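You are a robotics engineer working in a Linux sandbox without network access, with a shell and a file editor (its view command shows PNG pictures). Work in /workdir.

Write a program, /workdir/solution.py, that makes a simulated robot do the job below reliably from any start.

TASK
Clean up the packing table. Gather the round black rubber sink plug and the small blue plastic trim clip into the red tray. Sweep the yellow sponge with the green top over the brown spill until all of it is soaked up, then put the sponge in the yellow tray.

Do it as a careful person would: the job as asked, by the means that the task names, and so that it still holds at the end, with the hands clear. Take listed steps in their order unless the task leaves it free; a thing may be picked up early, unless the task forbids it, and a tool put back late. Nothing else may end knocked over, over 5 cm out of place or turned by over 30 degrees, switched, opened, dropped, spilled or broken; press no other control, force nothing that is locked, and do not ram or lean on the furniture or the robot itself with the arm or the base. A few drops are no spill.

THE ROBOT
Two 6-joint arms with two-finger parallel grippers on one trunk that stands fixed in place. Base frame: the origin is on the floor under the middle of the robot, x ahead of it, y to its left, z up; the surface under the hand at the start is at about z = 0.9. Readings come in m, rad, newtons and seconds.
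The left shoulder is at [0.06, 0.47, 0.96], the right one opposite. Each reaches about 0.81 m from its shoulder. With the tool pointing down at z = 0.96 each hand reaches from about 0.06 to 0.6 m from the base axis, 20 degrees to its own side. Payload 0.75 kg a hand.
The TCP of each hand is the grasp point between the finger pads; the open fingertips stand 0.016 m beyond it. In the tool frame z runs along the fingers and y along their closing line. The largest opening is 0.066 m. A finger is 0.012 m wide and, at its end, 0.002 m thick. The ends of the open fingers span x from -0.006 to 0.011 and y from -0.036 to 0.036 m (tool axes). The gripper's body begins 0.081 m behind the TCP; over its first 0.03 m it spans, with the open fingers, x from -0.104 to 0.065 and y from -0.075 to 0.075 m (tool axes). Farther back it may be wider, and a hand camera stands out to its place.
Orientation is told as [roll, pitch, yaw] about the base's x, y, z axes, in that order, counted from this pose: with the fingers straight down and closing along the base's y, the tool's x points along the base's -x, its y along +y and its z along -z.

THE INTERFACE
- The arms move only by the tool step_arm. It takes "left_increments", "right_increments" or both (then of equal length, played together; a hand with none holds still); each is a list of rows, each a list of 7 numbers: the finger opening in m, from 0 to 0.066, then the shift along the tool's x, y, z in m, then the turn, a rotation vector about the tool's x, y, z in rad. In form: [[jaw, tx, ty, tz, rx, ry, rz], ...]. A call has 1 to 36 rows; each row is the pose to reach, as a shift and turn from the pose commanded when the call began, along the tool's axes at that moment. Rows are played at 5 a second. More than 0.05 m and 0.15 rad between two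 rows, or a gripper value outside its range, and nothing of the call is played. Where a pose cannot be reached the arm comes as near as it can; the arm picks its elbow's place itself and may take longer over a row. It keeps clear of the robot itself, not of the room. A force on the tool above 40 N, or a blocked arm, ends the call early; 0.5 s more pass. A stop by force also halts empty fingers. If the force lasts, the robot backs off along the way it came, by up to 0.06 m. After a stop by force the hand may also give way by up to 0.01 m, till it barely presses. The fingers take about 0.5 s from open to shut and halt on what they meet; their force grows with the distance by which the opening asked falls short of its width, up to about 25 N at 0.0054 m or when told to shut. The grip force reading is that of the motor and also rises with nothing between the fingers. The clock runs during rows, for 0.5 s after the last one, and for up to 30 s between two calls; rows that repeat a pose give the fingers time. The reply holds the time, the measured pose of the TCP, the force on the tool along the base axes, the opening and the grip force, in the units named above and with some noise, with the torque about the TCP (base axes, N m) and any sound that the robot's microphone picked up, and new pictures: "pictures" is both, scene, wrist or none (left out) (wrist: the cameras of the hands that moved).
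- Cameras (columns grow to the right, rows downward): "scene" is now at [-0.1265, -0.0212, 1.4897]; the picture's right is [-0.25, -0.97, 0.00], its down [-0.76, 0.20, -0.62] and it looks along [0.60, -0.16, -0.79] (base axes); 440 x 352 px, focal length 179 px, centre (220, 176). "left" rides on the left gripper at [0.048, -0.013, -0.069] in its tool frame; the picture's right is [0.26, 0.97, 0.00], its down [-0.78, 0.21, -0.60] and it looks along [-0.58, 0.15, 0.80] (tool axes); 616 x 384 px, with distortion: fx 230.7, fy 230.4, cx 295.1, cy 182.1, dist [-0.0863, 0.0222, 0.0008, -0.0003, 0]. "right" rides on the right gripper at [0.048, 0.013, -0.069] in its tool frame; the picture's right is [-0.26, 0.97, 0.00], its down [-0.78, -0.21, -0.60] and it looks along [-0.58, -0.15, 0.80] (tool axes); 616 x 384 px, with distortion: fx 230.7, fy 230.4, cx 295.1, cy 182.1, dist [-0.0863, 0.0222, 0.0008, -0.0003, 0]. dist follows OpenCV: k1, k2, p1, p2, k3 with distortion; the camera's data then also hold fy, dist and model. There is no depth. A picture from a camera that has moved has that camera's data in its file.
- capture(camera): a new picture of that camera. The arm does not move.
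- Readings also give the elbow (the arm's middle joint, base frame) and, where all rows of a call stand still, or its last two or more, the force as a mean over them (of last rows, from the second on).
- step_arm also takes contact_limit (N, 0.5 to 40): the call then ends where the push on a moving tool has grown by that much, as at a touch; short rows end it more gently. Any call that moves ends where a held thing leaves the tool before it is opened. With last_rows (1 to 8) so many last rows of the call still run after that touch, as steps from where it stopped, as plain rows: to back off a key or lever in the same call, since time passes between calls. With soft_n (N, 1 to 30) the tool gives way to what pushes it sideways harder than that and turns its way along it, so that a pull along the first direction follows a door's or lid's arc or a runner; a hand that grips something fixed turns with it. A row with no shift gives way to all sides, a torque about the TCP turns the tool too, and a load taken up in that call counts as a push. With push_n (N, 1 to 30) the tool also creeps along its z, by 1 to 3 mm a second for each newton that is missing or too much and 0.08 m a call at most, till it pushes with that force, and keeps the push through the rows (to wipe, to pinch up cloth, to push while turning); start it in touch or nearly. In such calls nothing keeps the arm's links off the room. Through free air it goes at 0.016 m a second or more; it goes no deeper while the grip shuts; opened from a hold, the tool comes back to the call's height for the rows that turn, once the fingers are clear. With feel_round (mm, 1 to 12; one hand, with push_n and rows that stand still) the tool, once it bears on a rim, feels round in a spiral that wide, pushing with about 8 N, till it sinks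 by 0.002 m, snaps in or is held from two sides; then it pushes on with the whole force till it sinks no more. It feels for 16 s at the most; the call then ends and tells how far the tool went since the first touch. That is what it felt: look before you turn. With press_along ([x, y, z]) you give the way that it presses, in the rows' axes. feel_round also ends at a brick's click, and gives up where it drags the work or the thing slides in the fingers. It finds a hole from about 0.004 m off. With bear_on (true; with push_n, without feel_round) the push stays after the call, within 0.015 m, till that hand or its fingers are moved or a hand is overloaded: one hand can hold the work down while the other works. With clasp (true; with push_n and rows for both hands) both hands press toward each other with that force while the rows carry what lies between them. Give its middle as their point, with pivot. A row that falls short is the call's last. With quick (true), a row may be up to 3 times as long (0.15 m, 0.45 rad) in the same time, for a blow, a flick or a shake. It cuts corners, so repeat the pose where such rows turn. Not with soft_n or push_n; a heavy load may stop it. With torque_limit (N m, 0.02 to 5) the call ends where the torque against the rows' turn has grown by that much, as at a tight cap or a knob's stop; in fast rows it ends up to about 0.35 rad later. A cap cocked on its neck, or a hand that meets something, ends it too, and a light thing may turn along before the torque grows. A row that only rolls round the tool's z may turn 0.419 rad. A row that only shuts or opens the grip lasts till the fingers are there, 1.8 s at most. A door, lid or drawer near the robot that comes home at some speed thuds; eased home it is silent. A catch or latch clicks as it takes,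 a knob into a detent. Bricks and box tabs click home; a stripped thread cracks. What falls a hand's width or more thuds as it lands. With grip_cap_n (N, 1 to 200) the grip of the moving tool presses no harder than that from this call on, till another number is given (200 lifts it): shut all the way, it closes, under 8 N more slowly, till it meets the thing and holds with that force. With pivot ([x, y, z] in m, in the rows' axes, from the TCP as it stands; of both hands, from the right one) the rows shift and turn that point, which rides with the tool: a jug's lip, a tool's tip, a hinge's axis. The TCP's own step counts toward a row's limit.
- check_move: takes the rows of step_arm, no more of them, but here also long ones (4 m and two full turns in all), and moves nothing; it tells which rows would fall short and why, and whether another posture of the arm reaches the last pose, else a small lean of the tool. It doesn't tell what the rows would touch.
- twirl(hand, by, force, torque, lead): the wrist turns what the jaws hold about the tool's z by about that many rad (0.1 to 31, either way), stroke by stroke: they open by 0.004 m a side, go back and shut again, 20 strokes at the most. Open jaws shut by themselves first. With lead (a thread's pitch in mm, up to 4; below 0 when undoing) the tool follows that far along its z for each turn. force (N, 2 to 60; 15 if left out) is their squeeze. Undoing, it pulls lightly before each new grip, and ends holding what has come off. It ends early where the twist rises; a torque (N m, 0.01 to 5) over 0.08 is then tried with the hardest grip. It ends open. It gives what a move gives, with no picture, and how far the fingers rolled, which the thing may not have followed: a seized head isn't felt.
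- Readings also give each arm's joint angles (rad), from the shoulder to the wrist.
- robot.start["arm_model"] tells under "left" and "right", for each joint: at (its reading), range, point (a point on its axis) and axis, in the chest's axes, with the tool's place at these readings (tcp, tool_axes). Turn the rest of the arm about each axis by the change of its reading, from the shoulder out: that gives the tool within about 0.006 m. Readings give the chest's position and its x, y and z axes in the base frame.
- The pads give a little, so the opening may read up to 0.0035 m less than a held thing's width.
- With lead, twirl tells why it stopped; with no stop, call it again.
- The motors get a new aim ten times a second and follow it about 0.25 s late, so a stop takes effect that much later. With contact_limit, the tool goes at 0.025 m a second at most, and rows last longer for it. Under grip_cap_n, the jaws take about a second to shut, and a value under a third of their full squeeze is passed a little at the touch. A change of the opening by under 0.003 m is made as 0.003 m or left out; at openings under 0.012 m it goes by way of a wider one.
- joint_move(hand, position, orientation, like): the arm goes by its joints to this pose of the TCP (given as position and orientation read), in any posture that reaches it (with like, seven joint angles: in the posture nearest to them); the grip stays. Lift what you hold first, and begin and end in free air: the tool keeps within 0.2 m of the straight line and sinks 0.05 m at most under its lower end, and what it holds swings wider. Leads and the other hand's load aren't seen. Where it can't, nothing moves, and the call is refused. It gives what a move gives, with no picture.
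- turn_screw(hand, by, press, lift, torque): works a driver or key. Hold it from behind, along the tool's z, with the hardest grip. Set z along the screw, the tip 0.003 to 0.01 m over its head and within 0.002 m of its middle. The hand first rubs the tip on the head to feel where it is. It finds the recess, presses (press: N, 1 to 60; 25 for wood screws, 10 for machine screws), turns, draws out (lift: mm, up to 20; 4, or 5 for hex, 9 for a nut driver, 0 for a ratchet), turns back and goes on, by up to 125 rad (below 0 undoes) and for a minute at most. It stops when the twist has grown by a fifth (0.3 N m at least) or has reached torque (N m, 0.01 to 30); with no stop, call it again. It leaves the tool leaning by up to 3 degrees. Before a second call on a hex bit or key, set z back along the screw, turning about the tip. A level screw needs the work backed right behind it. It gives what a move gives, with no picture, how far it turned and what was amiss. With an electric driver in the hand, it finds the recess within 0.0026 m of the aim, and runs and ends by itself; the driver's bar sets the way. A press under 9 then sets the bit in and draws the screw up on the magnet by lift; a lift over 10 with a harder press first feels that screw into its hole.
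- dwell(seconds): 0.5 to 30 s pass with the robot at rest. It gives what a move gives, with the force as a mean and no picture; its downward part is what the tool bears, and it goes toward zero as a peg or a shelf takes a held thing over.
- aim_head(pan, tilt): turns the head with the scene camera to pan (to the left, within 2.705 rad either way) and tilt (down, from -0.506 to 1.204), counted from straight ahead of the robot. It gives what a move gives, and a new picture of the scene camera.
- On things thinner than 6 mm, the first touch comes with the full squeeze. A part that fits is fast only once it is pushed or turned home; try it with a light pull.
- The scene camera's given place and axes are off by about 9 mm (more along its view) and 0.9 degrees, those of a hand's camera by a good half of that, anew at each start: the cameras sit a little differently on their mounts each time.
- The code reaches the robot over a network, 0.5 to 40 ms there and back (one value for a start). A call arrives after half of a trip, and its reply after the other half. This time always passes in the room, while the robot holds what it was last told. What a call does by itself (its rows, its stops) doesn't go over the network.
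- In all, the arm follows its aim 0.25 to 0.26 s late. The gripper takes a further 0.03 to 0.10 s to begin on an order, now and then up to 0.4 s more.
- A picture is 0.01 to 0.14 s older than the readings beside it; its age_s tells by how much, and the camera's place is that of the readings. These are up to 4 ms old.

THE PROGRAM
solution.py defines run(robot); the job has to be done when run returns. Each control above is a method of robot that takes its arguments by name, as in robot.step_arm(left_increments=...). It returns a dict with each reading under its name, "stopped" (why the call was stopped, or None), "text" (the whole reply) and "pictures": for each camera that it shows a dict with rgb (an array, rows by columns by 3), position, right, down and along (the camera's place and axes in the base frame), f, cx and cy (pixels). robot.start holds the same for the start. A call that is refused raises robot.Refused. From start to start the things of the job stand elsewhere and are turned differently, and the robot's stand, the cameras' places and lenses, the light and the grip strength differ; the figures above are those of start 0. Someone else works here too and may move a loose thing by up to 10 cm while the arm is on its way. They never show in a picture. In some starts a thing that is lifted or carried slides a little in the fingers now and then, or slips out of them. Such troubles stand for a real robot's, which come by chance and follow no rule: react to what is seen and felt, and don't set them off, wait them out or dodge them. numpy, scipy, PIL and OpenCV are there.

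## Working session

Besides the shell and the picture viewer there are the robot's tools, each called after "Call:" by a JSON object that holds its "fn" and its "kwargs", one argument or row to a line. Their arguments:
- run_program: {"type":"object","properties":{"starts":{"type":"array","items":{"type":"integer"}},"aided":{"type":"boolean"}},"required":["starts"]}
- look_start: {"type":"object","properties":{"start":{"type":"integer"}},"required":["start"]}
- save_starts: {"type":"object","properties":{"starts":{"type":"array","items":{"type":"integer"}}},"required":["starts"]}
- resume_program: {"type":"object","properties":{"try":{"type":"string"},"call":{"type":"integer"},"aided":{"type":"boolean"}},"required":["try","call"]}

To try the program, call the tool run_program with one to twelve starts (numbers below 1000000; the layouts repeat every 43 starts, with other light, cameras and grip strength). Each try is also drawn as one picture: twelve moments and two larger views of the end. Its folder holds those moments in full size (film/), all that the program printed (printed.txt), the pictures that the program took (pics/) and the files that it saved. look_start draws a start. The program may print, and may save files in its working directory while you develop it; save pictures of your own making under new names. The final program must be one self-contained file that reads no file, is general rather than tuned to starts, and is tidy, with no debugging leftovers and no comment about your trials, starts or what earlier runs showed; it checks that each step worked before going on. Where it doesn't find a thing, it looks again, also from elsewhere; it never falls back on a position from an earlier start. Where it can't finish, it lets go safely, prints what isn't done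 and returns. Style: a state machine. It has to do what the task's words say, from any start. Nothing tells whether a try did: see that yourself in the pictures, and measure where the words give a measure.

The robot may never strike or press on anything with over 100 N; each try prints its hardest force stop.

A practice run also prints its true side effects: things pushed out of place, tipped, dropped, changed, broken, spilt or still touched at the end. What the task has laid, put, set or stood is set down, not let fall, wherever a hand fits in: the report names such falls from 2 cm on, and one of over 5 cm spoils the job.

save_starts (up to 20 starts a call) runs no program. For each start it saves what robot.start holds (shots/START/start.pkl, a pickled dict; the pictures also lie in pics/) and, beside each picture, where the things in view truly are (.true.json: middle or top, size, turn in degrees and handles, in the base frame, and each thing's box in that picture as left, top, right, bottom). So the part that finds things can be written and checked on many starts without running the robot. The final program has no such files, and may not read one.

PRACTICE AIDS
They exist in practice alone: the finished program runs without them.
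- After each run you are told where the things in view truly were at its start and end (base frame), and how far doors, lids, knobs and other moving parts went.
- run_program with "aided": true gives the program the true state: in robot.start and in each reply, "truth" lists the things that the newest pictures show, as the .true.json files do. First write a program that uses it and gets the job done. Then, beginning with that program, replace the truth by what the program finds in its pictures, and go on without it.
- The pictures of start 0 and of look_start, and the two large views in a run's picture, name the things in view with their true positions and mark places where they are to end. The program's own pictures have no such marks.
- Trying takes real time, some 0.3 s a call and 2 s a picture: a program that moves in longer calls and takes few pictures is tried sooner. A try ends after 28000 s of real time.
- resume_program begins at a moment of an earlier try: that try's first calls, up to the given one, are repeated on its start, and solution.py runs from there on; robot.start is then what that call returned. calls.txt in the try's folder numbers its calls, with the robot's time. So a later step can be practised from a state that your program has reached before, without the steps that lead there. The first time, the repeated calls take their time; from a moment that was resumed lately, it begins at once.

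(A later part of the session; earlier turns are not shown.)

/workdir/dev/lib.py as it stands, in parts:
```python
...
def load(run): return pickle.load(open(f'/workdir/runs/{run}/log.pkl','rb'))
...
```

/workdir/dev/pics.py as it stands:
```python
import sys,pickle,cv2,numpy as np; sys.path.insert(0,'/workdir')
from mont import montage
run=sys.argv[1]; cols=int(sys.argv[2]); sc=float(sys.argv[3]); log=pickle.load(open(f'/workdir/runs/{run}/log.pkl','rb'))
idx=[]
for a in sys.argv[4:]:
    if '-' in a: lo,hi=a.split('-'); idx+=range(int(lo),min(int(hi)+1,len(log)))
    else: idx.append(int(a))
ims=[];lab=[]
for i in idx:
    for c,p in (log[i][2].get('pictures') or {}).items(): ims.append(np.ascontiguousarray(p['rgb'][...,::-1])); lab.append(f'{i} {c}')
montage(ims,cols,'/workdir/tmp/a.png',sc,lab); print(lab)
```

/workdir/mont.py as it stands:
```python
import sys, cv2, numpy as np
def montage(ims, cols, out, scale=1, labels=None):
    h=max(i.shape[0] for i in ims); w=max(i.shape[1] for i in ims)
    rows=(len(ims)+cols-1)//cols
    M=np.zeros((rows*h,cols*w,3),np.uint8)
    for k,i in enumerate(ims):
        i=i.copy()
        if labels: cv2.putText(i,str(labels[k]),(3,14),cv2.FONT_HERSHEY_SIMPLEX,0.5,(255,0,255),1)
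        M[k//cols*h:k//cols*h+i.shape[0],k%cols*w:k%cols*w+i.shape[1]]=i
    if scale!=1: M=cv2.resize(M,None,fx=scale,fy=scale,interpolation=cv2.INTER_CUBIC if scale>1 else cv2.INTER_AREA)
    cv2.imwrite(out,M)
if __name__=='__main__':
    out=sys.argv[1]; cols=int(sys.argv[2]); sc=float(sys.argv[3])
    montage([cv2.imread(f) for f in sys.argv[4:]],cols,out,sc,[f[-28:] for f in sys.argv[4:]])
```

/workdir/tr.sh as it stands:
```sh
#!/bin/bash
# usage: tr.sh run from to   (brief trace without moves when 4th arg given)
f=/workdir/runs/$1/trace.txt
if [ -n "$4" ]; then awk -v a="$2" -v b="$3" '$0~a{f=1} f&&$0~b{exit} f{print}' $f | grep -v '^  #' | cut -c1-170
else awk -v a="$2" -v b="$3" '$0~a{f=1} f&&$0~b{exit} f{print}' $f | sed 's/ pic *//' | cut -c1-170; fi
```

```bash
cd /workdir; ./tr.sh 012_start0 'STATE MAP' 'zzz' b | grep -v 'calibr' | grep -v '^    see' | head -120; ./tr.sh 012_start3 'STATE WIPE' 'STATE CHECK_SPILL' | head -60
```

```text
STATE MAP_SPILL
    spill left [ 0.3731 -0.1141] [0.07  0.084] 1102
    fit yellow tray [ 0.6393 -0.1404  1.4027] err [ 0.8 -0.8] -0.0017 match 0.96 misfit 0.14 shown 0.85 belied 0.15
    fit yellow tray [ 0.6452 -0.1345  1.3609] err [-0.4 -2.8] 0.0064 match 0.66 misfit 0.15 shown 0.41 belied 0.32
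    fit yellow tray [ 0.6452 -0.1351  2.9367] err [-0.5 -0. ] -0.0011 match 0.71 misfit 0.18 shown 0.69 belied 0.24
    spill right [ 0.3761 -0.12  ] [0.068 0.08 ] 1051
    fit red tray [0.3282 0.017  1.472 ] err [1.1 0.7] -0.0007 match 0.71 misfit 0.36 shown 0.58 belied 0.01
STATE FIND_SPONGE
    fit sponge [ 0.4084 -0.3148  3.1808] err [ 0.1 -0.7] -0.0014 match 0.96 misfit 0.15 shown 0.99 belied 0.00
    choose: slack 0.0300 room -0.0113 cost 0.0034
STATE FREE_SPONGE
    fit sponge [ 0.4075 -0.3143  3.1791] err [-0.1  0.3] 0.0 match 0.91 misfit 0.19 shown 1.00 belied 0.00
STATE FIND_SPONGE
    fit sponge [ 0.4054 -0.3173  0.0378] err [0.  0.3] 0.0002 match 0.96 misfit 0.18 shown 1.00 belied 0.00
    fit sponge [ 0.4099 -0.3165  0.0403] err [ 0.1 -0.9] -0.0004 match 0.96 misfit 0.16 shown 0.99 belied 0.00
    choose: slack 0.0300 room -0.0132 cost 0.0023
STATE FREE_SPONGE
    fit sponge [ 0.4075 -0.3159  3.1774] err [-0.   0.7] 0.0003 match 0.91 misfit 0.20 shown 1.00 belied 0.00
STATE FIND_SPONGE
    fit sponge [ 0.4063 -0.3178  0.0494] err [0.  0.2] 0.0005 match 0.95 misfit 0.16 shown 1.00 belied 0.00
    fit sponge [ 0.4076 -0.3162  0.0501] err [0.3 0.3] 0.0003 match 0.95 misfit 0.15 shown 1.00 belied 0.00
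    choose: slack 0.0300 room -0.0133 cost 0.0019
STATE FREE_SPONGE
    fit sponge [ 0.4089 -0.3169  3.1907] err [-0.2 -0.6] -0.0005 match 0.91 misfit 0.18 shown 1.00 belied 0.00
STATE FIND_SPONGE
    fit sponge [ 0.4088 -0.3243  0.1033] err [-0.4  0.7] 0.0005 match 0.93 misfit 0.17 shown 0.99 belied 0.01
    fit sponge [ 0.4161 -0.3226  0.1052] err [ 0.1 -1.9] -0.0008 match 0.93 misfit 0.15 shown 1.00 belied 0.00
    choose: slack 0.0300 room -0.0194 cost 0.0012
STATE FREE_SPONGE
    fit sponge [ 0.4131 -0.322   3.2435] err [-0.   0.7] -0.0001 match 0.89 misfit 0.18 shown 1.00 belied 0.00
STATE FIND_SPONGE
    fit sponge [ 0.4116 -0.3258  3.2385] err [0.1 0.1] 0.0 match 0.93 misfit 0.16 shown 1.00 belied 0.00
    fit sponge [ 0.4157 -0.3252  3.2407] err [-0.1 -0.8] -0.0001 match 0.93 misfit 0.16 shown 1.00 belied 0.00
    choose: slack 0.0300 room -0.0190 cost 0.0032
STATE FREE_SPONGE
    fit sponge [ 0.4133 -0.3246  3.2393] err [-0.1  0.6] -0.0002 match 0.89 misfit 0.22 shown 0.99 belied 0.00
STATE FIND_SPONGE
    fit sponge [ 0.4147 -0.3295  0.1198] err [-0.3  0.3] 0.0003 match 0.94 misfit 0.19 shown 0.99 belied 0.00
    fit sponge [ 0.4187 -0.3278  3.2619] err [ 0.3 -0.7] -0.0002 match 0.94 misfit 0.17 shown 1.00 belied 0.00
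    choose: slack 0.0300 room -0.0218 cost 0.0021
STATE FREE_SPONGE
    fit sponge [ 0.4161 -0.3271  3.2599] err [-0.1  0.6] 0.0003 match 0.89 misfit 0.18 shown 0.99 belied 0.00
STATE FIND_SPONGE
    fit sponge [ 0.4206 -0.3354  3.2608] err [-0.3  0.7] -0.0 match 0.94 misfit 0.19 shown 1.00 belied 0.00
    fit sponge [ 0.4277 -0.3318  3.2637] err [ 0.6 -1.8] -0.0 match 0.94 misfit 0.17 shown 0.99 belied 0.00
    choose: slack 0.0300 room -0.0251 cost 0.0021
STATE FREE_SPONGE
    fit sponge [ 0.4247 -0.3318  3.2625] err [-0.1  0.7] -0.0004 match 0.90 misfit 0.23 shown 0.98 belied 0.00
STATE FIND_SPONGE
    fit sponge [ 0.4288 -0.3331  0.032 ] err [0.  0.3] 0.0004 match 0.96 misfit 0.16 shown 0.99 belied 0.00
    fit sponge [ 0.4301 -0.3318  0.031 ] err [0.1 0.3] 0.0004 match 0.96 misfit 0.12 shown 1.00 belied 0.00
    choose: slack 0.0300 room -0.0233 cost 0.0013
STATE FREE_SPONGE
    fit sponge [ 0.4291 -0.3315  3.169 ] err [0.  0.5] -0.0 match 0.91 misfit 0.19 shown 1.00 belied 0.00
STATE FIND_SPONGE
    fit sponge [ 0.4296 -0.3359  3.2191] err [-0.4  0. ] 0.0003 match 0.94 misfit 0.18 shown 0.99 belied 0.00
    fit sponge [ 0.4312 -0.3336  0.0723] err [0.3 0.2] 0.0001 match 0.93 misfit 0.16 shown 0.99 belied 0.00
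    choose: slack 0.0300 room -0.0232 cost 0.0028
STATE FREE_SPONGE
    fit sponge [ 0.4321 -0.333   3.2143] err [ 0.1 -0.3] -0.0001 match 0.89 misfit 0.14 shown 0.99 belied 0.00
STATE FIND_SPONGE
    fit sponge [ 0.4339 -0.3337 -0.0309] err [ 0.2 -0.6] -0.0004 match 0.96 misfit 0.16 shown 1.00 belied 0.00
    fit sponge [ 0.4355 -0.3321  3.1118] err [0.2 0.3] 0.0001 match 0.96 misfit 0.15 shown 1.00 belied 0.00
    choose: slack 0.0300 room -0.0200 cost 0.0034
STATE FREE_SPONGE
    fit sponge [ 0.4342 -0.3323  3.1083] err [-0.2  0.4] -0.0 match 0.91 misfit 0.19 shown 1.00 belied 0.00
STATE FIND_SPONGE
    fit sponge [ 0.4312 -0.3361  3.0941] err [ 0.  -0.3] 0.0002 match 0.94 misfit 0.16 shown 1.00 belied 0.00
    fit sponge [ 0.4362 -0.3361 -0.0435] err [-0.4 -1. ] -0.0003 match 0.95 misfit 0.13 shown 0.99 belied 0.00
    choose: slack 0.0300 room -0.0233 cost 0.0014
STATE FREE_SPONGE
    fit sponge [ 0.434  -0.3351 -0.0469] err [0.2 0.6] -0.0003 match 0.91 misfit 0.19 shown 1.00 belied 0.00
STATE FIND_SPONGE
    fit sponge [ 0.435  -0.3366  6.1606] err [-0.2 -0.3] -0.0001 match 0.95 misfit 0.15 shown 0.99 belied 0.00
    fit sponge [ 0.437  -0.3354  3.0217] err [0.1 0.1] 0.0008 match 0.95 misfit 0.13 shown 0.99 belied 0.00
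    choose: slack 0.0300 room -0.0210 cost 0.0015
STATE FREE_SPONGE
    fit sponge [ 0.4353 -0.335   3.0167] err [0.1 0.5] -0.0006 match 0.92 misfit 0.15 shown 0.99 belied 0.00
STATE FIND_SPONGE
    fit sponge [ 0.4369 -0.3375  2.9977] err [-0.1 -0.1] 0.0006 match 0.91 misfit 0.10 shown 0.96 belied 0.00
    fit sponge [ 0.4398 -0.3376  6.1423] err [-0.1 -0.4] -0.0003 match 0.96 misfit 0.12 shown 0.99 belied 0.00
    choose: slack 0.0300 room -0.0220 cost 0.0016
STATE FREE_SPONGE
    fit sponge [ 0.4382 -0.3368  2.9974] err [0.2 0.4] -0.0001 match 0.91 misfit 0.16 shown 0.99 belied 0.00
STATE FIND_SPONGE
    fit sponge [ 0.4356 -0.339   2.9747] err [-0.1 -0.3] 0.0002 match 0.96 misfit 0.16 shown 0.99 belied 0.01
    fit sponge [ 0.4373 -0.3383  6.1174] err [-0.1  0. ] 0.0 match 0.98 misfit 0.13 shown 0.99 belied 0.00
    choose: slack 0.0300 room -0.0212 cost 0.0016
STATE FREE_SPONGE
    fit sponge [ 0.4361 -0.3379  2.9729] err [0.2 0.3] -0.0003 match 0.92 misfit 0.16 shown 0.99 belied 0.00
STATE FIND_SPONGE
    fit sponge [ 0.4377 -0.3395  2.9409] err [-0.2 -0.4] -0.0001 match 0.93 misfit 0.13 shown 0.97 belied 0.00
    fit sponge [ 0.4398 -0.3395  2.9423] err [-0.  -0.1] 0.0007 match 0.95 misfit 0.11 shown 0.99 belied 0.00
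    choose: slack 0.0300 room -0.0204 cost 0.0017
STATE FREE_SPONGE
    fit sponge [ 0.4385 -0.3384  6.081 ] err [0.2 0.4] -0.0007 match 0.92 misfit 0.14 shown 0.99 belied 0.00
STATE FIND_SPONGE
    fit sponge [ 0.44   -0.3401  2.8998] err [-0.3 -0.4] 0.0 match 0.89 misfit 0.13 shown 0.95 belied 0.00
    fit sponge [ 0.4415 -0.3401  6.0421] err [0.1 0.2] 0.0006 match 0.94 misfit 0.13 shown 0.99 belied 0.00
    choose: slack 0.0300 room 0.0063 cost 0.0067
STATE PICK_SPONGE
    fit sponge [ 0.4332 -0.3353  6.0399] err [ 0.1 -0. ] -0.0015 match 0.90 misfit 0.14 shown 1.00 belied 0.00
    fit sponge [ 0.4336 -0.3343  6.0369] err [ 0.6 -0.1] -0.0008 match 0.68 misfit 0.30 shown 0.85 belied 0.08
    fit sponge [ 0.433  -0.3347 -0.2378] err [ 0.  -0.4] 0.0007 match 0.68 misfit 0.18 shown 0.94 belied 0.04
    ahead 0.03060116725087728 0.032322796965793335
    pushed -0.0024106514245010625
    ahead 0.017606644922140507 0.001625018519489943
STATE WIPE
    choose: slack 0.0300 room 0.0000 cost -0.0198
SETBACK the right arm was stopped on its way
STATE STOW_SPONGE
    fit yellow tray [ 0.6403 -0.1407  1.4005] err [ 0.  -0.2] -0.001 match 0.98 misfit 0.14 shown 0.85 belied 0.15
    choose: slack 0.0300 room 0.0016 cost 0.0029
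    ahead 0.017086684482442438 -0.01155975243785353
    choose: slack 0.0300 room 0.0017 cost 0.0029
    lowered, off [ 0.0013 -0.0006  0.0004 -0.0044  0.0005 -0.0013]
STATE CHECK_SPONGE
    fit sponge [ 0.6465 -0.133   0.085 ] err [-1.7  0.5] -0.0027 match 0.86 misfit 0.20 shown 0.99 belied 0.01
    sponge top [ 0.6465 -0.1331  0.9348] in tray [-0.0009 -0.0022] tilt [-0.0293  0.0087]
STATE WITHDRAW
STATE WIPE
    choose: slack 0.0300 room 0.0000 cost -0.0200
  #90 r t=158.5 n=9 p=[0.3708, -0.11, 0.9514] o=[-0.015, -0.473, 0.933] F=[1.6, 0.7, 7.2] w=0.0458 ff=5.1
  #91 r t=159.4 n=2 p=[0.3685, -0.1099, 0.9268] o=[-0.007, -0.464, 0.935] F=[1.0, 2.3, 6.6] w=0.0458 ff=5.7
  #92 r t=161.2 n=21 p=[0.38, -0.098, 0.9203] o=[-0.014, -0.471, 0.944] F=[9.4, 9.7, 5.3] w=0.0458 ff=6.5stopped in row 7 (right hand): the force on the tool passed its l
SETBACK the right arm was stopped on its way
  #93 l t=162.2 n=2 p=[0.3313, 0.2687, 1.0926] o=[-0.053, -0.014, -0.995] F=[0.83, -0.36, 1.63] w=0.0659 ff=0.0
  #94 l t=162.9 n=1 p=[0.3313, 0.2687, 1.0926] o=[-0.053, -0.014, -0.995] F=[0.84, -0.85, 1.47] w=0.0659 ff=0.2
  #95 r t=163.9 n=2 p=[0.3764, -0.102, 0.9336] o=[-0.014, -0.44, 0.947] F=[-0.5, 0.4, -9.9] w=0.0458 ff=5.3
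STATE WIPE
    choose: slack 0.0300 room 0.0000 cost -0.0200
  #96 r t=165.4 n=4 p=[0.3679, -0.1107, 0.9437] o=[-0.007, -0.464, 0.935] F=[5.5, 8.0, 3.3] w=0.0458 ff=5.4
  #97 r t=166.3 n=2 p=[0.3711, -0.1104, 0.9357] o=[-0.014, -0.48, 0.932] F=[1.7, 1.2, 7.1] w=0.0458 ff=5.1
  #98 r t=168.4 n=22 p=[0.3807, -0.0983, 0.9203] o=[-0.016, -0.475, 0.946] F=[7.2, 7.7, 7.5] w=0.0458 ff=5.6stopped in row 8 (right hand): the force on the tool passed it
SETBACK the right arm was stopped on its way
  #99 l t=169.3 n=2 p=[0.3313, 0.2686, 1.0925] o=[-0.053, -0.014, -0.995] F=[0.76, -0.1, 0.93] w=0.0659 ff=0.1
  #100 l t=170.1 n=1 p=[0.3313, 0.2686, 1.0925] o=[-0.053, -0.014, -0.995] F=[0.45, -0.19, 0.94] w=0.0659 ff=0.0
  #101 r t=171.0 n=2 p=[0.3773, -0.1016, 0.9336] o=[-0.014, -0.445, 0.949] F=[0.6, 0.6, -10.2] w=0.0458 ff=6.0
STATE WIPE
    choose: slack 0.0300 room 0.0000 cost -0.0200
  #102 r t=172.6 n=4 p=[0.3695, -0.1106, 0.9443] o=[-0.011, -0.465, 0.932] F=[5.0, 6.0, 3.6] w=0.0458 ff=5.7
  #103 r t=173.5 n=2 p=[0.369, -0.1108, 0.9333] o=[-0.01, -0.478, 0.932] F=[2.3, 2.0, 6.5] w=0.0458 ff=5.8
  #104 r t=178.3 n=21 p=[0.3714, -0.1045, 0.92] o=[-0.004, -0.498, 0.924] F=[14.2, 18.0, 7.4] w=0.0458 ff=5.9
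  #105 r t=180.6 n=22 p=[0.374, -0.0812, 0.9205] o=[-0.019, -0.473, 0.944] F=[9.1, 10.1, 4.7] w=0.0458 ff=5.8stopped in row 9 (right hand): the force on the tool passed i
SETBACK the right arm was stopped on its way
  #106 l t=181.5 n=2 p=[0.3314, 0.2685, 1.0924] o=[-0.051, -0.016, -0.995] F=[0.36, 0.27, 0.56] w=0.0659 ff=0.1
  #107 l t=182.2 n=1 p=[0.3314, 0.2685, 1.0924] o=[-0.051, -0.016, -0.995] F=[-0.08, 0.09, 0.3] w=0.0659 ff=0.1
  #108 r t=183.2 n=2 p=[0.3703, -0.085, 0.9331] o=[-0.017, -0.445, 0.944] F=[-0.2, -0.5, -10.2] w=0.0458 ff=5.5
STATE WIPE
    choose: slack 0.0300 room 0.0000 cost -0.0200
  #109 r t=184.8 n=4 p=[0.3674, -0.1105, 0.9418] o=[-0.011, -0.466, 0.933] F=[5.9, 8.8, 1.8] w=0.0458 ff=5.5
  #110 r t=185.7 n=2 p=[0.3696, -0.1091, 0.9374] o=[-0.007, -0.478, 0.934] F=[0.7, 1.5, 6.5] w=0.0458 ff=5.7
  #111 r t=190.7 n=22 p=[0.3732, -0.1052, 0.9202] o=[-0.003, -0.501, 0.927] F=[12.9, 17.3, 7.9] w=0.0458 ff=5.0
  #112 r t=195.7 n=22 p=[0.3595, -0.0943, 0.92] o=[-0.002, -0.501, 0.922] F=[13.8, 17.4, 7.9] w=0.0458 ff=5.5
  #113 r t=200.6 n=22 p=[0.3481, -0.0852, 0.9201] o=[0.0, -0.501, 0.918] F=[13.4, 16.9, 7.6] w=0.0458 ff=5.0
  #114 r t=202.8 n=22 p=[0.3453, -0.0641, 0.9204] o=[-0.018, -0.48, 0.944] F=[7.4, 11.4, 6.0] w=0.0458 ff=6.3stopped in row 9 (right hand): the force on the tool passed i
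SETBACK the right arm was stopped on its way
  #115 l t=203.7 n=2 p=[0.3315, 0.2685, 1.0924] o=[-0.051, -0.016, -0.995] F=[0.1, -0.17, 0.22] w=0.0659 ff=0.0
  #116 l t=204.4 n=1 p=[0.3315, 0.2685, 1.0924] o=[-0.051, -0.016, -0.995] F=[0.05, 0.08, 0.06] w=0.0659 ff=0.1
  #117 r t=205.4 n=2 p=[0.3423, -0.0695, 0.9336] o=[-0.019, -0.448, 0.939] F=[1.5, 1.3, -10.2] w=0.0458 ff=5.9
STATE WIPE
    choose: slack 0.0300 room 0.0000 cost -0.0200
  #118 r t=207.2 n=5 p=[0.3689, -0.1107, 0.9459] o=[-0.002, -0.469, 0.932] F=[4.5, 6.6, 4.9] w=0.0458 ff=5.4
  #119 r t=208.2 n=2 p=[0.3705, -0.1121, 0.9321] o=[-0.015, -0.476, 0.941] F=[1.0, -1.0, 6.2] w=0.0458 ff=5.8
  #120 r t=212.9 n=21 p=[0.3725, -0.1051, 0.9203] o=[-0.003, -0.496, 0.93] F=[13.0, 17.4, 7.6] w=0.0458 ff=5.4
  #121 r t=217.8 n=22 p=[0.3598, -0.095, 0.9201] o=[-0.002, -0.496, 0.929] F=[12.4, 17.6, 6.1] w=0.0458 ff=5.5
  #122 r t=222.8 n=22 p=[0.3473, -0.0856, 0.9202] o=[0.0, -0.497, 0.923] F=[14.2, 17.0, 7.2] w=0.0458 ff=5.7
  #123 r t=227.8 n=22 p=[0.3351, -0.0772, 0.92] o=[0.002, -0.497, 0.918] F=[13.4, 17.8, 8.8] w=0.0458 ff=5.7
  #124 r t=232.7 n=22 p=[0.3233, -0.0669, 0.9199] o=[0.004, -0.496, 0.914] F=[13.0, 17.6, 8.4] w=0.0458 ff=5.3
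  #125 r t=233.8 n=3 p=[0.3159, -0.0762, 0.9357] o=[-0.011, -0.433, 0.932] F=[0.3, -0.2, -10.5] w=0.0458 ff=5.0
```

```bash
cd /workdir; ./tr.sh 012_start0 'STATE FREE' 'choose' | head -20; ./tr.sh 012_start3 'STATE PICK_SPONGE' 'STATE WIPE' | tail -14;  ./tr.sh 012_start0 'STATE PICK_SPONGE' 'STATE STOW' | tail -16; ./tr.sh 012_start3 'STATE STOW' 'STATE WITH'; grep -B6 'SETBACK the trim' runs/012_start3/trace.txt | cut -c1-170
```

```text
STATE FREE_SPONGE
  #65 r t=123.9 n=6 p=[0.4086, -0.3144, 1.0079] o=[0.03, 0.032, 0.421] F=[3.64, 2.3, 6.64] w=0.066 ff=0.0
    fit sponge [ 0.4075 -0.3143  3.1791] err [-0.1  0.3] 0.0 match 0.91 misfit 0.19 shown 1.00 belied 0.00
    see sponge [ 0.4075 -0.3143  3.1791] twist [ 0.1 -2.5 -0. ] rise 0.0031
  #66 r t=125.7 n=4 p=[0.4078, -0.305, 0.9773] o=[0.028, 0.03, 0.447] F=[4.5, 0.6, 7.8] w=0.0 ff=19.8
  #67 r t=126.6 n=2 p=[0.4076, -0.3021, 0.9496] o=[0.023, 0.039, 0.445] F=[3.8, 0.6, 6.8] w=0.0 ff=19.2
  #68 r t=127.7 n=3 p=[0.4078, -0.3031, 0.9398] o=[0.012, 0.031, 0.445] F=[3.06, 1.35, 10.68] w=0.0 ff=19.3
  #69 r t=128.8 n=3 p=[0.4077, -0.3032, 0.9365] o=[0.016, 0.033, 0.446] F=[1.66, 2.19, 11.53] w=0.0 ff=20.1
  #70 r t=130.5 n=6 p=[0.4068, -0.266, 0.9339] o=[0.016, 0.042, 0.447] F=[-12.7, -7.1, 1.8] w=0.0 ff=19.8
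  #71 r t=131.6 n=3 p=[0.4059, -0.2664, 0.966] o=[0.014, 0.087, 0.449] F=[-1.6, -0.1, -8.0] w=0.0 ff=19.7
  #72 r t=132.7 n=1 p=[0.4063, -0.2663, 0.968] o=[0.013, 0.086, 0.448] F=[-2.45, -1.17, -9.22] w=0.066 ff=0.0
STATE FIND_SPONGE
  #73 r t=134.7 n=7 p=[0.4092, -0.2731, 1.0721] o=[0.03, 0.066, 0.513] F=[0.49, 1.22, -6.57] w=0.066 ff=0.0
    fit sponge [ 0.4054 -0.3173  0.0378] err [0.  0.3] 0.0002 match 0.96 misfit 0.18 shown 1.00 belied 0.00
    see sponge [ 0.4054 -0.3173  0.0378] twist [ 0.2 -2.1 -0. ] rise 0.0033
  #74 r t=136.3 n=5 p=[0.408, -0.3166, 1.0767] o=[0.028, 0.056, 0.421] F=[16.2, 7.93, 7.93] w=0.066 ff=0.1
    fit sponge [ 0.4099 -0.3165  0.0403] err [ 0.1 -0.9] -0.0004 match 0.96 misfit 0.16 shown 0.99 belied 0.00
    see sponge [ 0.4099 -0.3165  0.0403] twist [ 0.2 -3.  -0. ] rise 0.0029
  #79 r t=145.3 n=2 p=[0.3126, -0.2347, 0.9248] o=[-0.019, -0.014, 1.426] F=[-9.8, -10.5, -2.6] w=0.0659 ff=0.0
  #80 r t=146.2 n=2 p=[0.3108, -0.2292, 0.9238] o=[-0.019, -0.014, 1.417] F=[-9.0, -10.8, -2.1] w=0.0659 ff=0.1
  #81 r t=147.2 n=2 p=[0.3147, -0.2224, 0.9243] o=[-0.021, -0.017, 1.419] F=[-9.8, -10.0, -1.8] w=0.0659 ff=0.1
  #82 r t=148.1 n=2 p=[0.314, -0.2142, 0.9246] o=[-0.021, -0.018, 1.426] F=[-8.6, -11.3, -3.6] w=0.0659 ff=0.1
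  #83 r t=148.8 n=1 p=[0.3141, -0.2141, 0.9247] o=[-0.021, -0.018, 1.426] F=[-8.93, -10.59, -2.39] w=0.0659 ff=0.0
    ahead 0.0347725062517351 0.03724450271224436
    pushed 0.0023320601070184396
  #84 r t=149.8 n=2 p=[0.3168, -0.1999, 0.9236] o=[-0.015, -0.011, 1.426] F=[-9.8, -12.0, -2.5] w=0.0659 ff=0.0
  #85 r t=151.4 n=5 p=[0.3195, -0.1934, 0.9195] o=[-0.005, -0.45, 1.419] F=[8.3, 4.6, 5.0] w=0.0659 ff=0.2
  #86 r t=152.3 n=2 p=[0.3173, -0.1914, 0.9193] o=[-0.016, -0.457, 1.429] F=[10.0, 7.0, -0.8] w=0.0659 ff=0.0
  #87 r t=153.8 n=3 p=[0.3167, -0.1908, 0.919] o=[-0.019, -0.459, 1.436] F=[10.71, 6.67, -0.76] w=0.0458 ff=6.2stopped in row 2 (right hand): the held thing left the tool
  #88 r t=154.8 n=2 p=[0.3166, -0.1909, 0.919] o=[-0.019, -0.457, 1.436] F=[-5.17, -3.77, -2.59] w=0.0458 ff=6.4
    ahead 0.008635940618302272 0.013839333708247338
  #89 r t=155.9 n=3 p=[0.3143, -0.1925, 0.9378] o=[0.004, -0.436, 1.431] F=[-0.5, 1.9, -10.9] w=0.0458 ff=5.7
  #226 r t=353.9 n=4 p=[0.4465, -0.3387, 0.9356] o=[0.007, -0.473, 2.895] F=[-18.9, -3.6, -3.2] w=0.066 ff=0.1
  #227 r t=354.8 n=2 p=[0.4475, -0.3385, 0.9245] o=[0.019, -0.503, 2.894] F=[-19.5, -3.8, -2.3] w=0.066 ff=0.0
  #228 r t=356.3 n=3 p=[0.4477, -0.3382, 0.9238] o=[0.019, -0.508, 2.895] F=[-16.38, -3.62, -1.04] w=0.0469 ff=5.9stopped in row 3 (right hand): the held thing left the t
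  #229 r t=357.2 n=2 p=[0.4477, -0.3382, 0.9238] o=[0.019, -0.508, 2.894] F=[2.14, 0.37, 0.92] w=0.0469 ff=5.2
    ahead 0.017606644922140507 0.001625018519489943
  #230 r t=358.3 n=3 p=[0.4468, -0.3386, 0.9419] o=[0.035, -0.536, 2.889] F=[-2.2, -0.5, -9.3] w=0.0469 ff=5.4
STATE WIPE
    choose: slack 0.0300 room 0.0000 cost -0.0198
  #231 r t=363.8 n=24 p=[0.3787, -0.1866, 0.954] o=[0.033, -0.429, 1.023] F=[4.1, 0.9, 7.4] w=0.0469 ff=6.1
  #232 r t=364.8 n=2 p=[0.3784, -0.1843, 0.9342] o=[0.033, -0.424, 1.019] F=[2.5, 0.9, 7.1] w=0.0469 ff=5.5
  #233 r t=369.4 n=21 p=[0.3793, -0.1809, 0.9171] o=[0.043, -0.424, 1.012] F=[13.7, 12.5, 3.0] w=0.0469 ff=5.4
  #234 r t=371.9 n=22 p=[0.3746, -0.1594, 0.9179] o=[0.028, -0.426, 1.021] F=[3.9, 3.3, 3.4] w=0.0452 ff=6.2stopped in row 7 (right hand): the held thing left the tool; t
SETBACK the right arm was stopped on its way
  #235 l t=373.3 n=2 p=[0.3298, 0.2711, 1.0929] o=[0.026, 0.056, -0.998] F=[0.04, 0.07, 0.07] w=0.0656 ff=0.0
  #236 l t=374.0 n=1 p=[0.3298, 0.2711, 1.0929] o=[0.026, 0.056, -0.998] F=[0.29, -0.28, 0.03] w=0.0656 ff=0.1
  #237 r t=375.1 n=3 p=[0.3726, -0.1623, 0.94] o=[0.031, -0.4, 1.023] F=[-1.6, -1.2, -10.0] w=0.0469 ff=5.5
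STATE STOW_SPONGE
    fit yellow tray [ 0.633  -0.1268  0.5181] err [0.2 0. ] 0.0013 match 0.95 misfit 0.38 shown 0.81 belied 0.19
    see yellow tray [ 0.633  -0.1268  0.5181] twist [ 3.4 -1.9  0. ] rise 0.0072
    choose: slack 0.0300 room 0.0055 cost 0.0000
  #129 r t=246.5 n=14 p=[0.6077, -0.1368, 0.9749] o=[0.017, -0.524, 0.469] F=[-24.0, -14.8, -6.4] w=0.0458 ff=5.8
    ahead 0.007965363857938355 -0.012893037950921997
    choose: slack 0.0300 room 0.0055 cost 0.0000
  #130 r t=247.5 n=2 p=[0.6106, -0.1374, 0.9612] o=[0.002, -0.469, 0.468] F=[-26.9, -18.0, -7.3] w=0.0458 ff=5.3
  #131 r t=248.7 n=3 p=[0.612, -0.1354, 0.9565] o=[0.0, -0.477, 0.469] F=[4.0, 1.82, 6.62] w=0.0458 ff=6.2
  #132 r t=249.8 n=3 p=[0.6101, -0.1352, 0.9461] o=[-0.002, -0.464, 0.475] F=[4.36, 2.28, 6.79] w=0.0458 ff=5.6
  #133 r t=250.9 n=3 p=[0.6088, -0.1357, 0.9306] o=[-0.002, -0.456, 0.476] F=[8.25, 4.39, 6.03] w=0.0458 ff=5.4
  #134 r t=252.1 n=3 p=[0.6093, -0.1349, 0.9247] o=[0.0, -0.464, 0.476] F=[10.93, 7.0, 6.0] w=0.0458 ff=5.7
  #135 r t=253.2 n=3 p=[0.6105, -0.1342, 0.9243] o=[0.002, -0.473, 0.477] F=[19.98, 12.07, 11.55] w=0.0458 ff=5.5
  #136 r t=254.2 n=2 p=[0.6105, -0.1342, 0.9244] o=[0.002, -0.473, 0.477] F=[9.4, 5.4, 5.8] w=0.0458 ff=4.7
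    lowered, off [0.0007 0.0016 0.0024 0.0045 0.0065 0.0017]
  #137 r t=256.4 n=3 p=[0.6112, -0.1351, 0.9247] o=[0.0, -0.475, 0.475] F=[6.48, 4.14, 2.74] w=0.0656 ff=0.1
  #138 r t=257.7 n=4 p=[0.6088, -0.1363, 0.9547] o=[0.002, -0.49, 0.473] F=[6.8, 4.4, -6.4] w=0.0659 ff=0.1
STATE CHECK_SPONGE
  #139 r t=259.3 n=5 p=[0.5664, -0.1614, 1.0016] o=[0.01, -0.417, 0.541] F=[23.29, 14.9, 3.07] w=0.0659 ff=0.1
    fit sponge [ 0.6287 -0.127   0.5175] err [-0.1 -0.7] -0.0076 match 0.93 misfit 0.22 shown 0.99 belied 0.01
    sponge top [ 0.6287 -0.127   0.9395] in tray [ 0.0061 -0.0008] tilt [-0.001  -0.0118]
    fit trim clip [0.4077 0.3463 9.4433] err [0.  0.7] 0.0008 match 0.88 misfit 0.41 shown 0.88 belied 0.08
    see trim clip [0.4077 0.3463 9.4433] twist [ 2.7 -1.7  0. ] rise 0.0052
    choose: slack 0.0300 room 0.0574 cost 0.0004
  #36 l t=67.4 n=4 p=[0.4093, 0.3463, 0.9567] o=[-0.058, 0.019, 0.019] F=[1.8, -1.2, 6.5] w=0.0656 ff=0.0 pic   
    fit trim clip [0.3555 0.3668 4.9085] err [1.  0.4] 0.0029 match 0.73 misfit 1.18 shown 0.79 belied 0.21
    see trim clip [0.3555 0.3668 4.9085] twist [ 3.7 -1.3 -0. ] rise 0.0080
SETBACK the trim clip is not where it was
```

View /workdir/runs/012_start0/film.png

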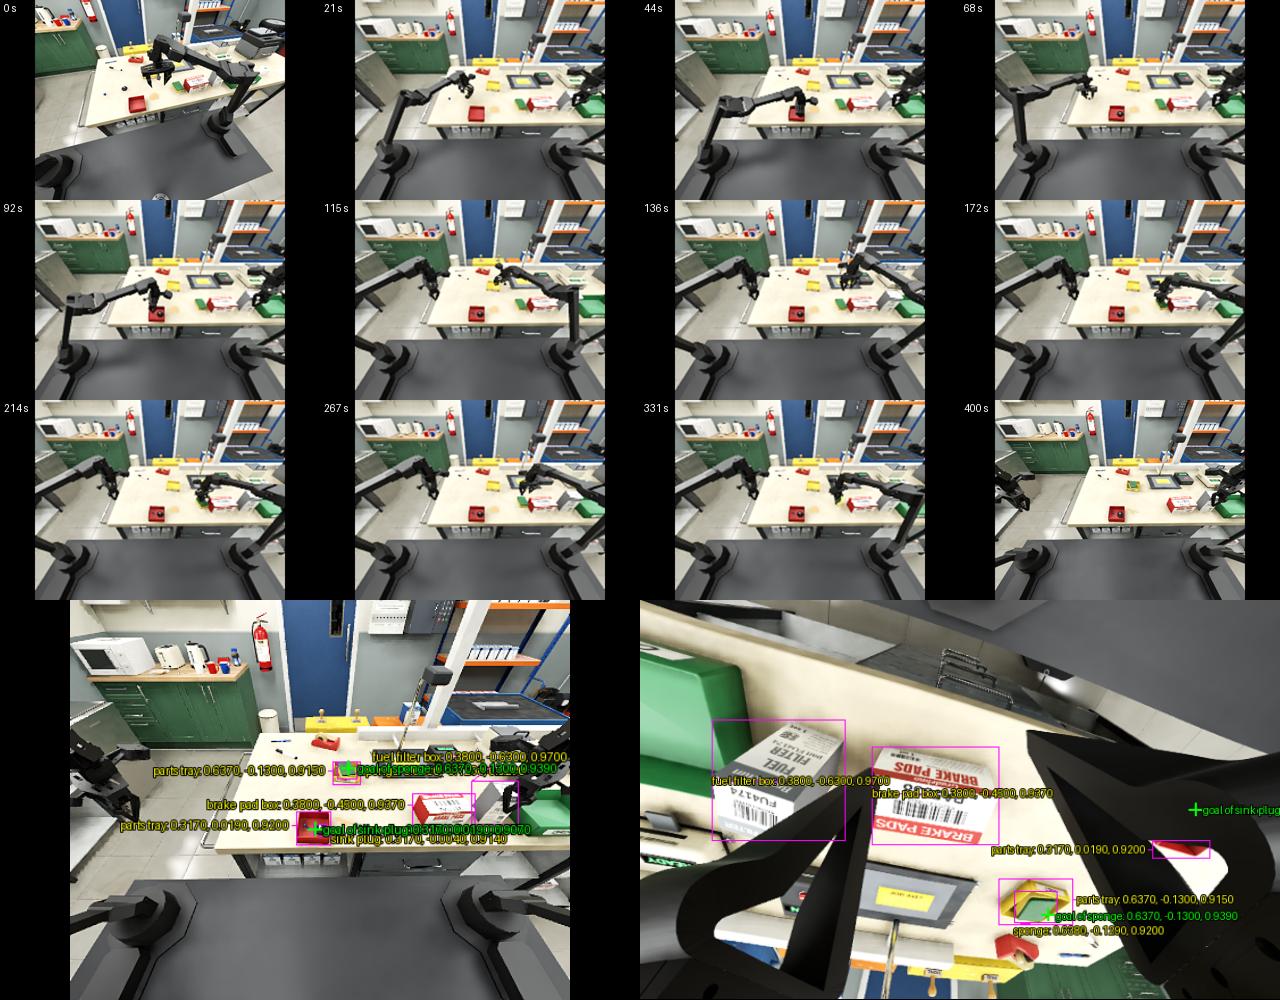

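```bash
cd /workdir; python3 - <<'EOF'
import pickle
log=pickle.load(open('runs/012_start3/log.pkl','rb'))
print(log[87][2]['stopped']); print(log[92][2]['stopped']); print(log[92][2]['text'][:600])
last=None
for i,(n,k,r) in enumerate(log):
    for t in r.get('truth',[]):
        if t['name']=='parts tray' and abs(t['size'][0]-0.12)<0.002 and t['centre']!=last: last=t['centre']; print(i,last)
EOF
python3 dev/pics.py 012_start3 2 1 88 126 129 139
```

```text
stopped in row 2 (right hand): the held thing left the tool; the commanded pose is now the measured one
stopped in row 7 (right hand): the force on the tool passed its limit at 40 N (the readings are from after the stop); the commanded pose is now the measured one
t: 161.2
left_position: [0.3313, 0.2687, 1.0927]
left_orientation: [-0.053, -0.014, -0.995]
left_force: [1.1, -0.7, 1.2]
left_torque: [0.09, 0.24, -0.06]
left_grip_width: 0.0659
left_finger_force: 0.1
left_joint angles: [0.606, -0.063, 0.0, 1.538, 0.054, 1.676, -0.384]
left_elbow: [0.093, 0.4468, 1.2631]
right_position: [0.38, -0.098, 0.9203]
right_orientation: [-0.014, -0.471, 0.944]
right_force: [9.4, 9.7, 5.3]
right_torque: [-0.27, 0.45, 0.1]
right_grip_width: 0.0458
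right_finger_force: 6.5
right_joint angles: [0.848, 0.255, 0.0, 1.791, 0.049, 0.627, -0.126]
right_elbow: [0.148, -0.3699, 1.
0 [0.617, -0.133, 0.915]
135 [0.618, -0.132, 0.915]
137 [0.615, -0.126, 0.915]
138 [0.614, -0.126, 0.915]
['88 right', '126 right', '129 right', '139 right']
```

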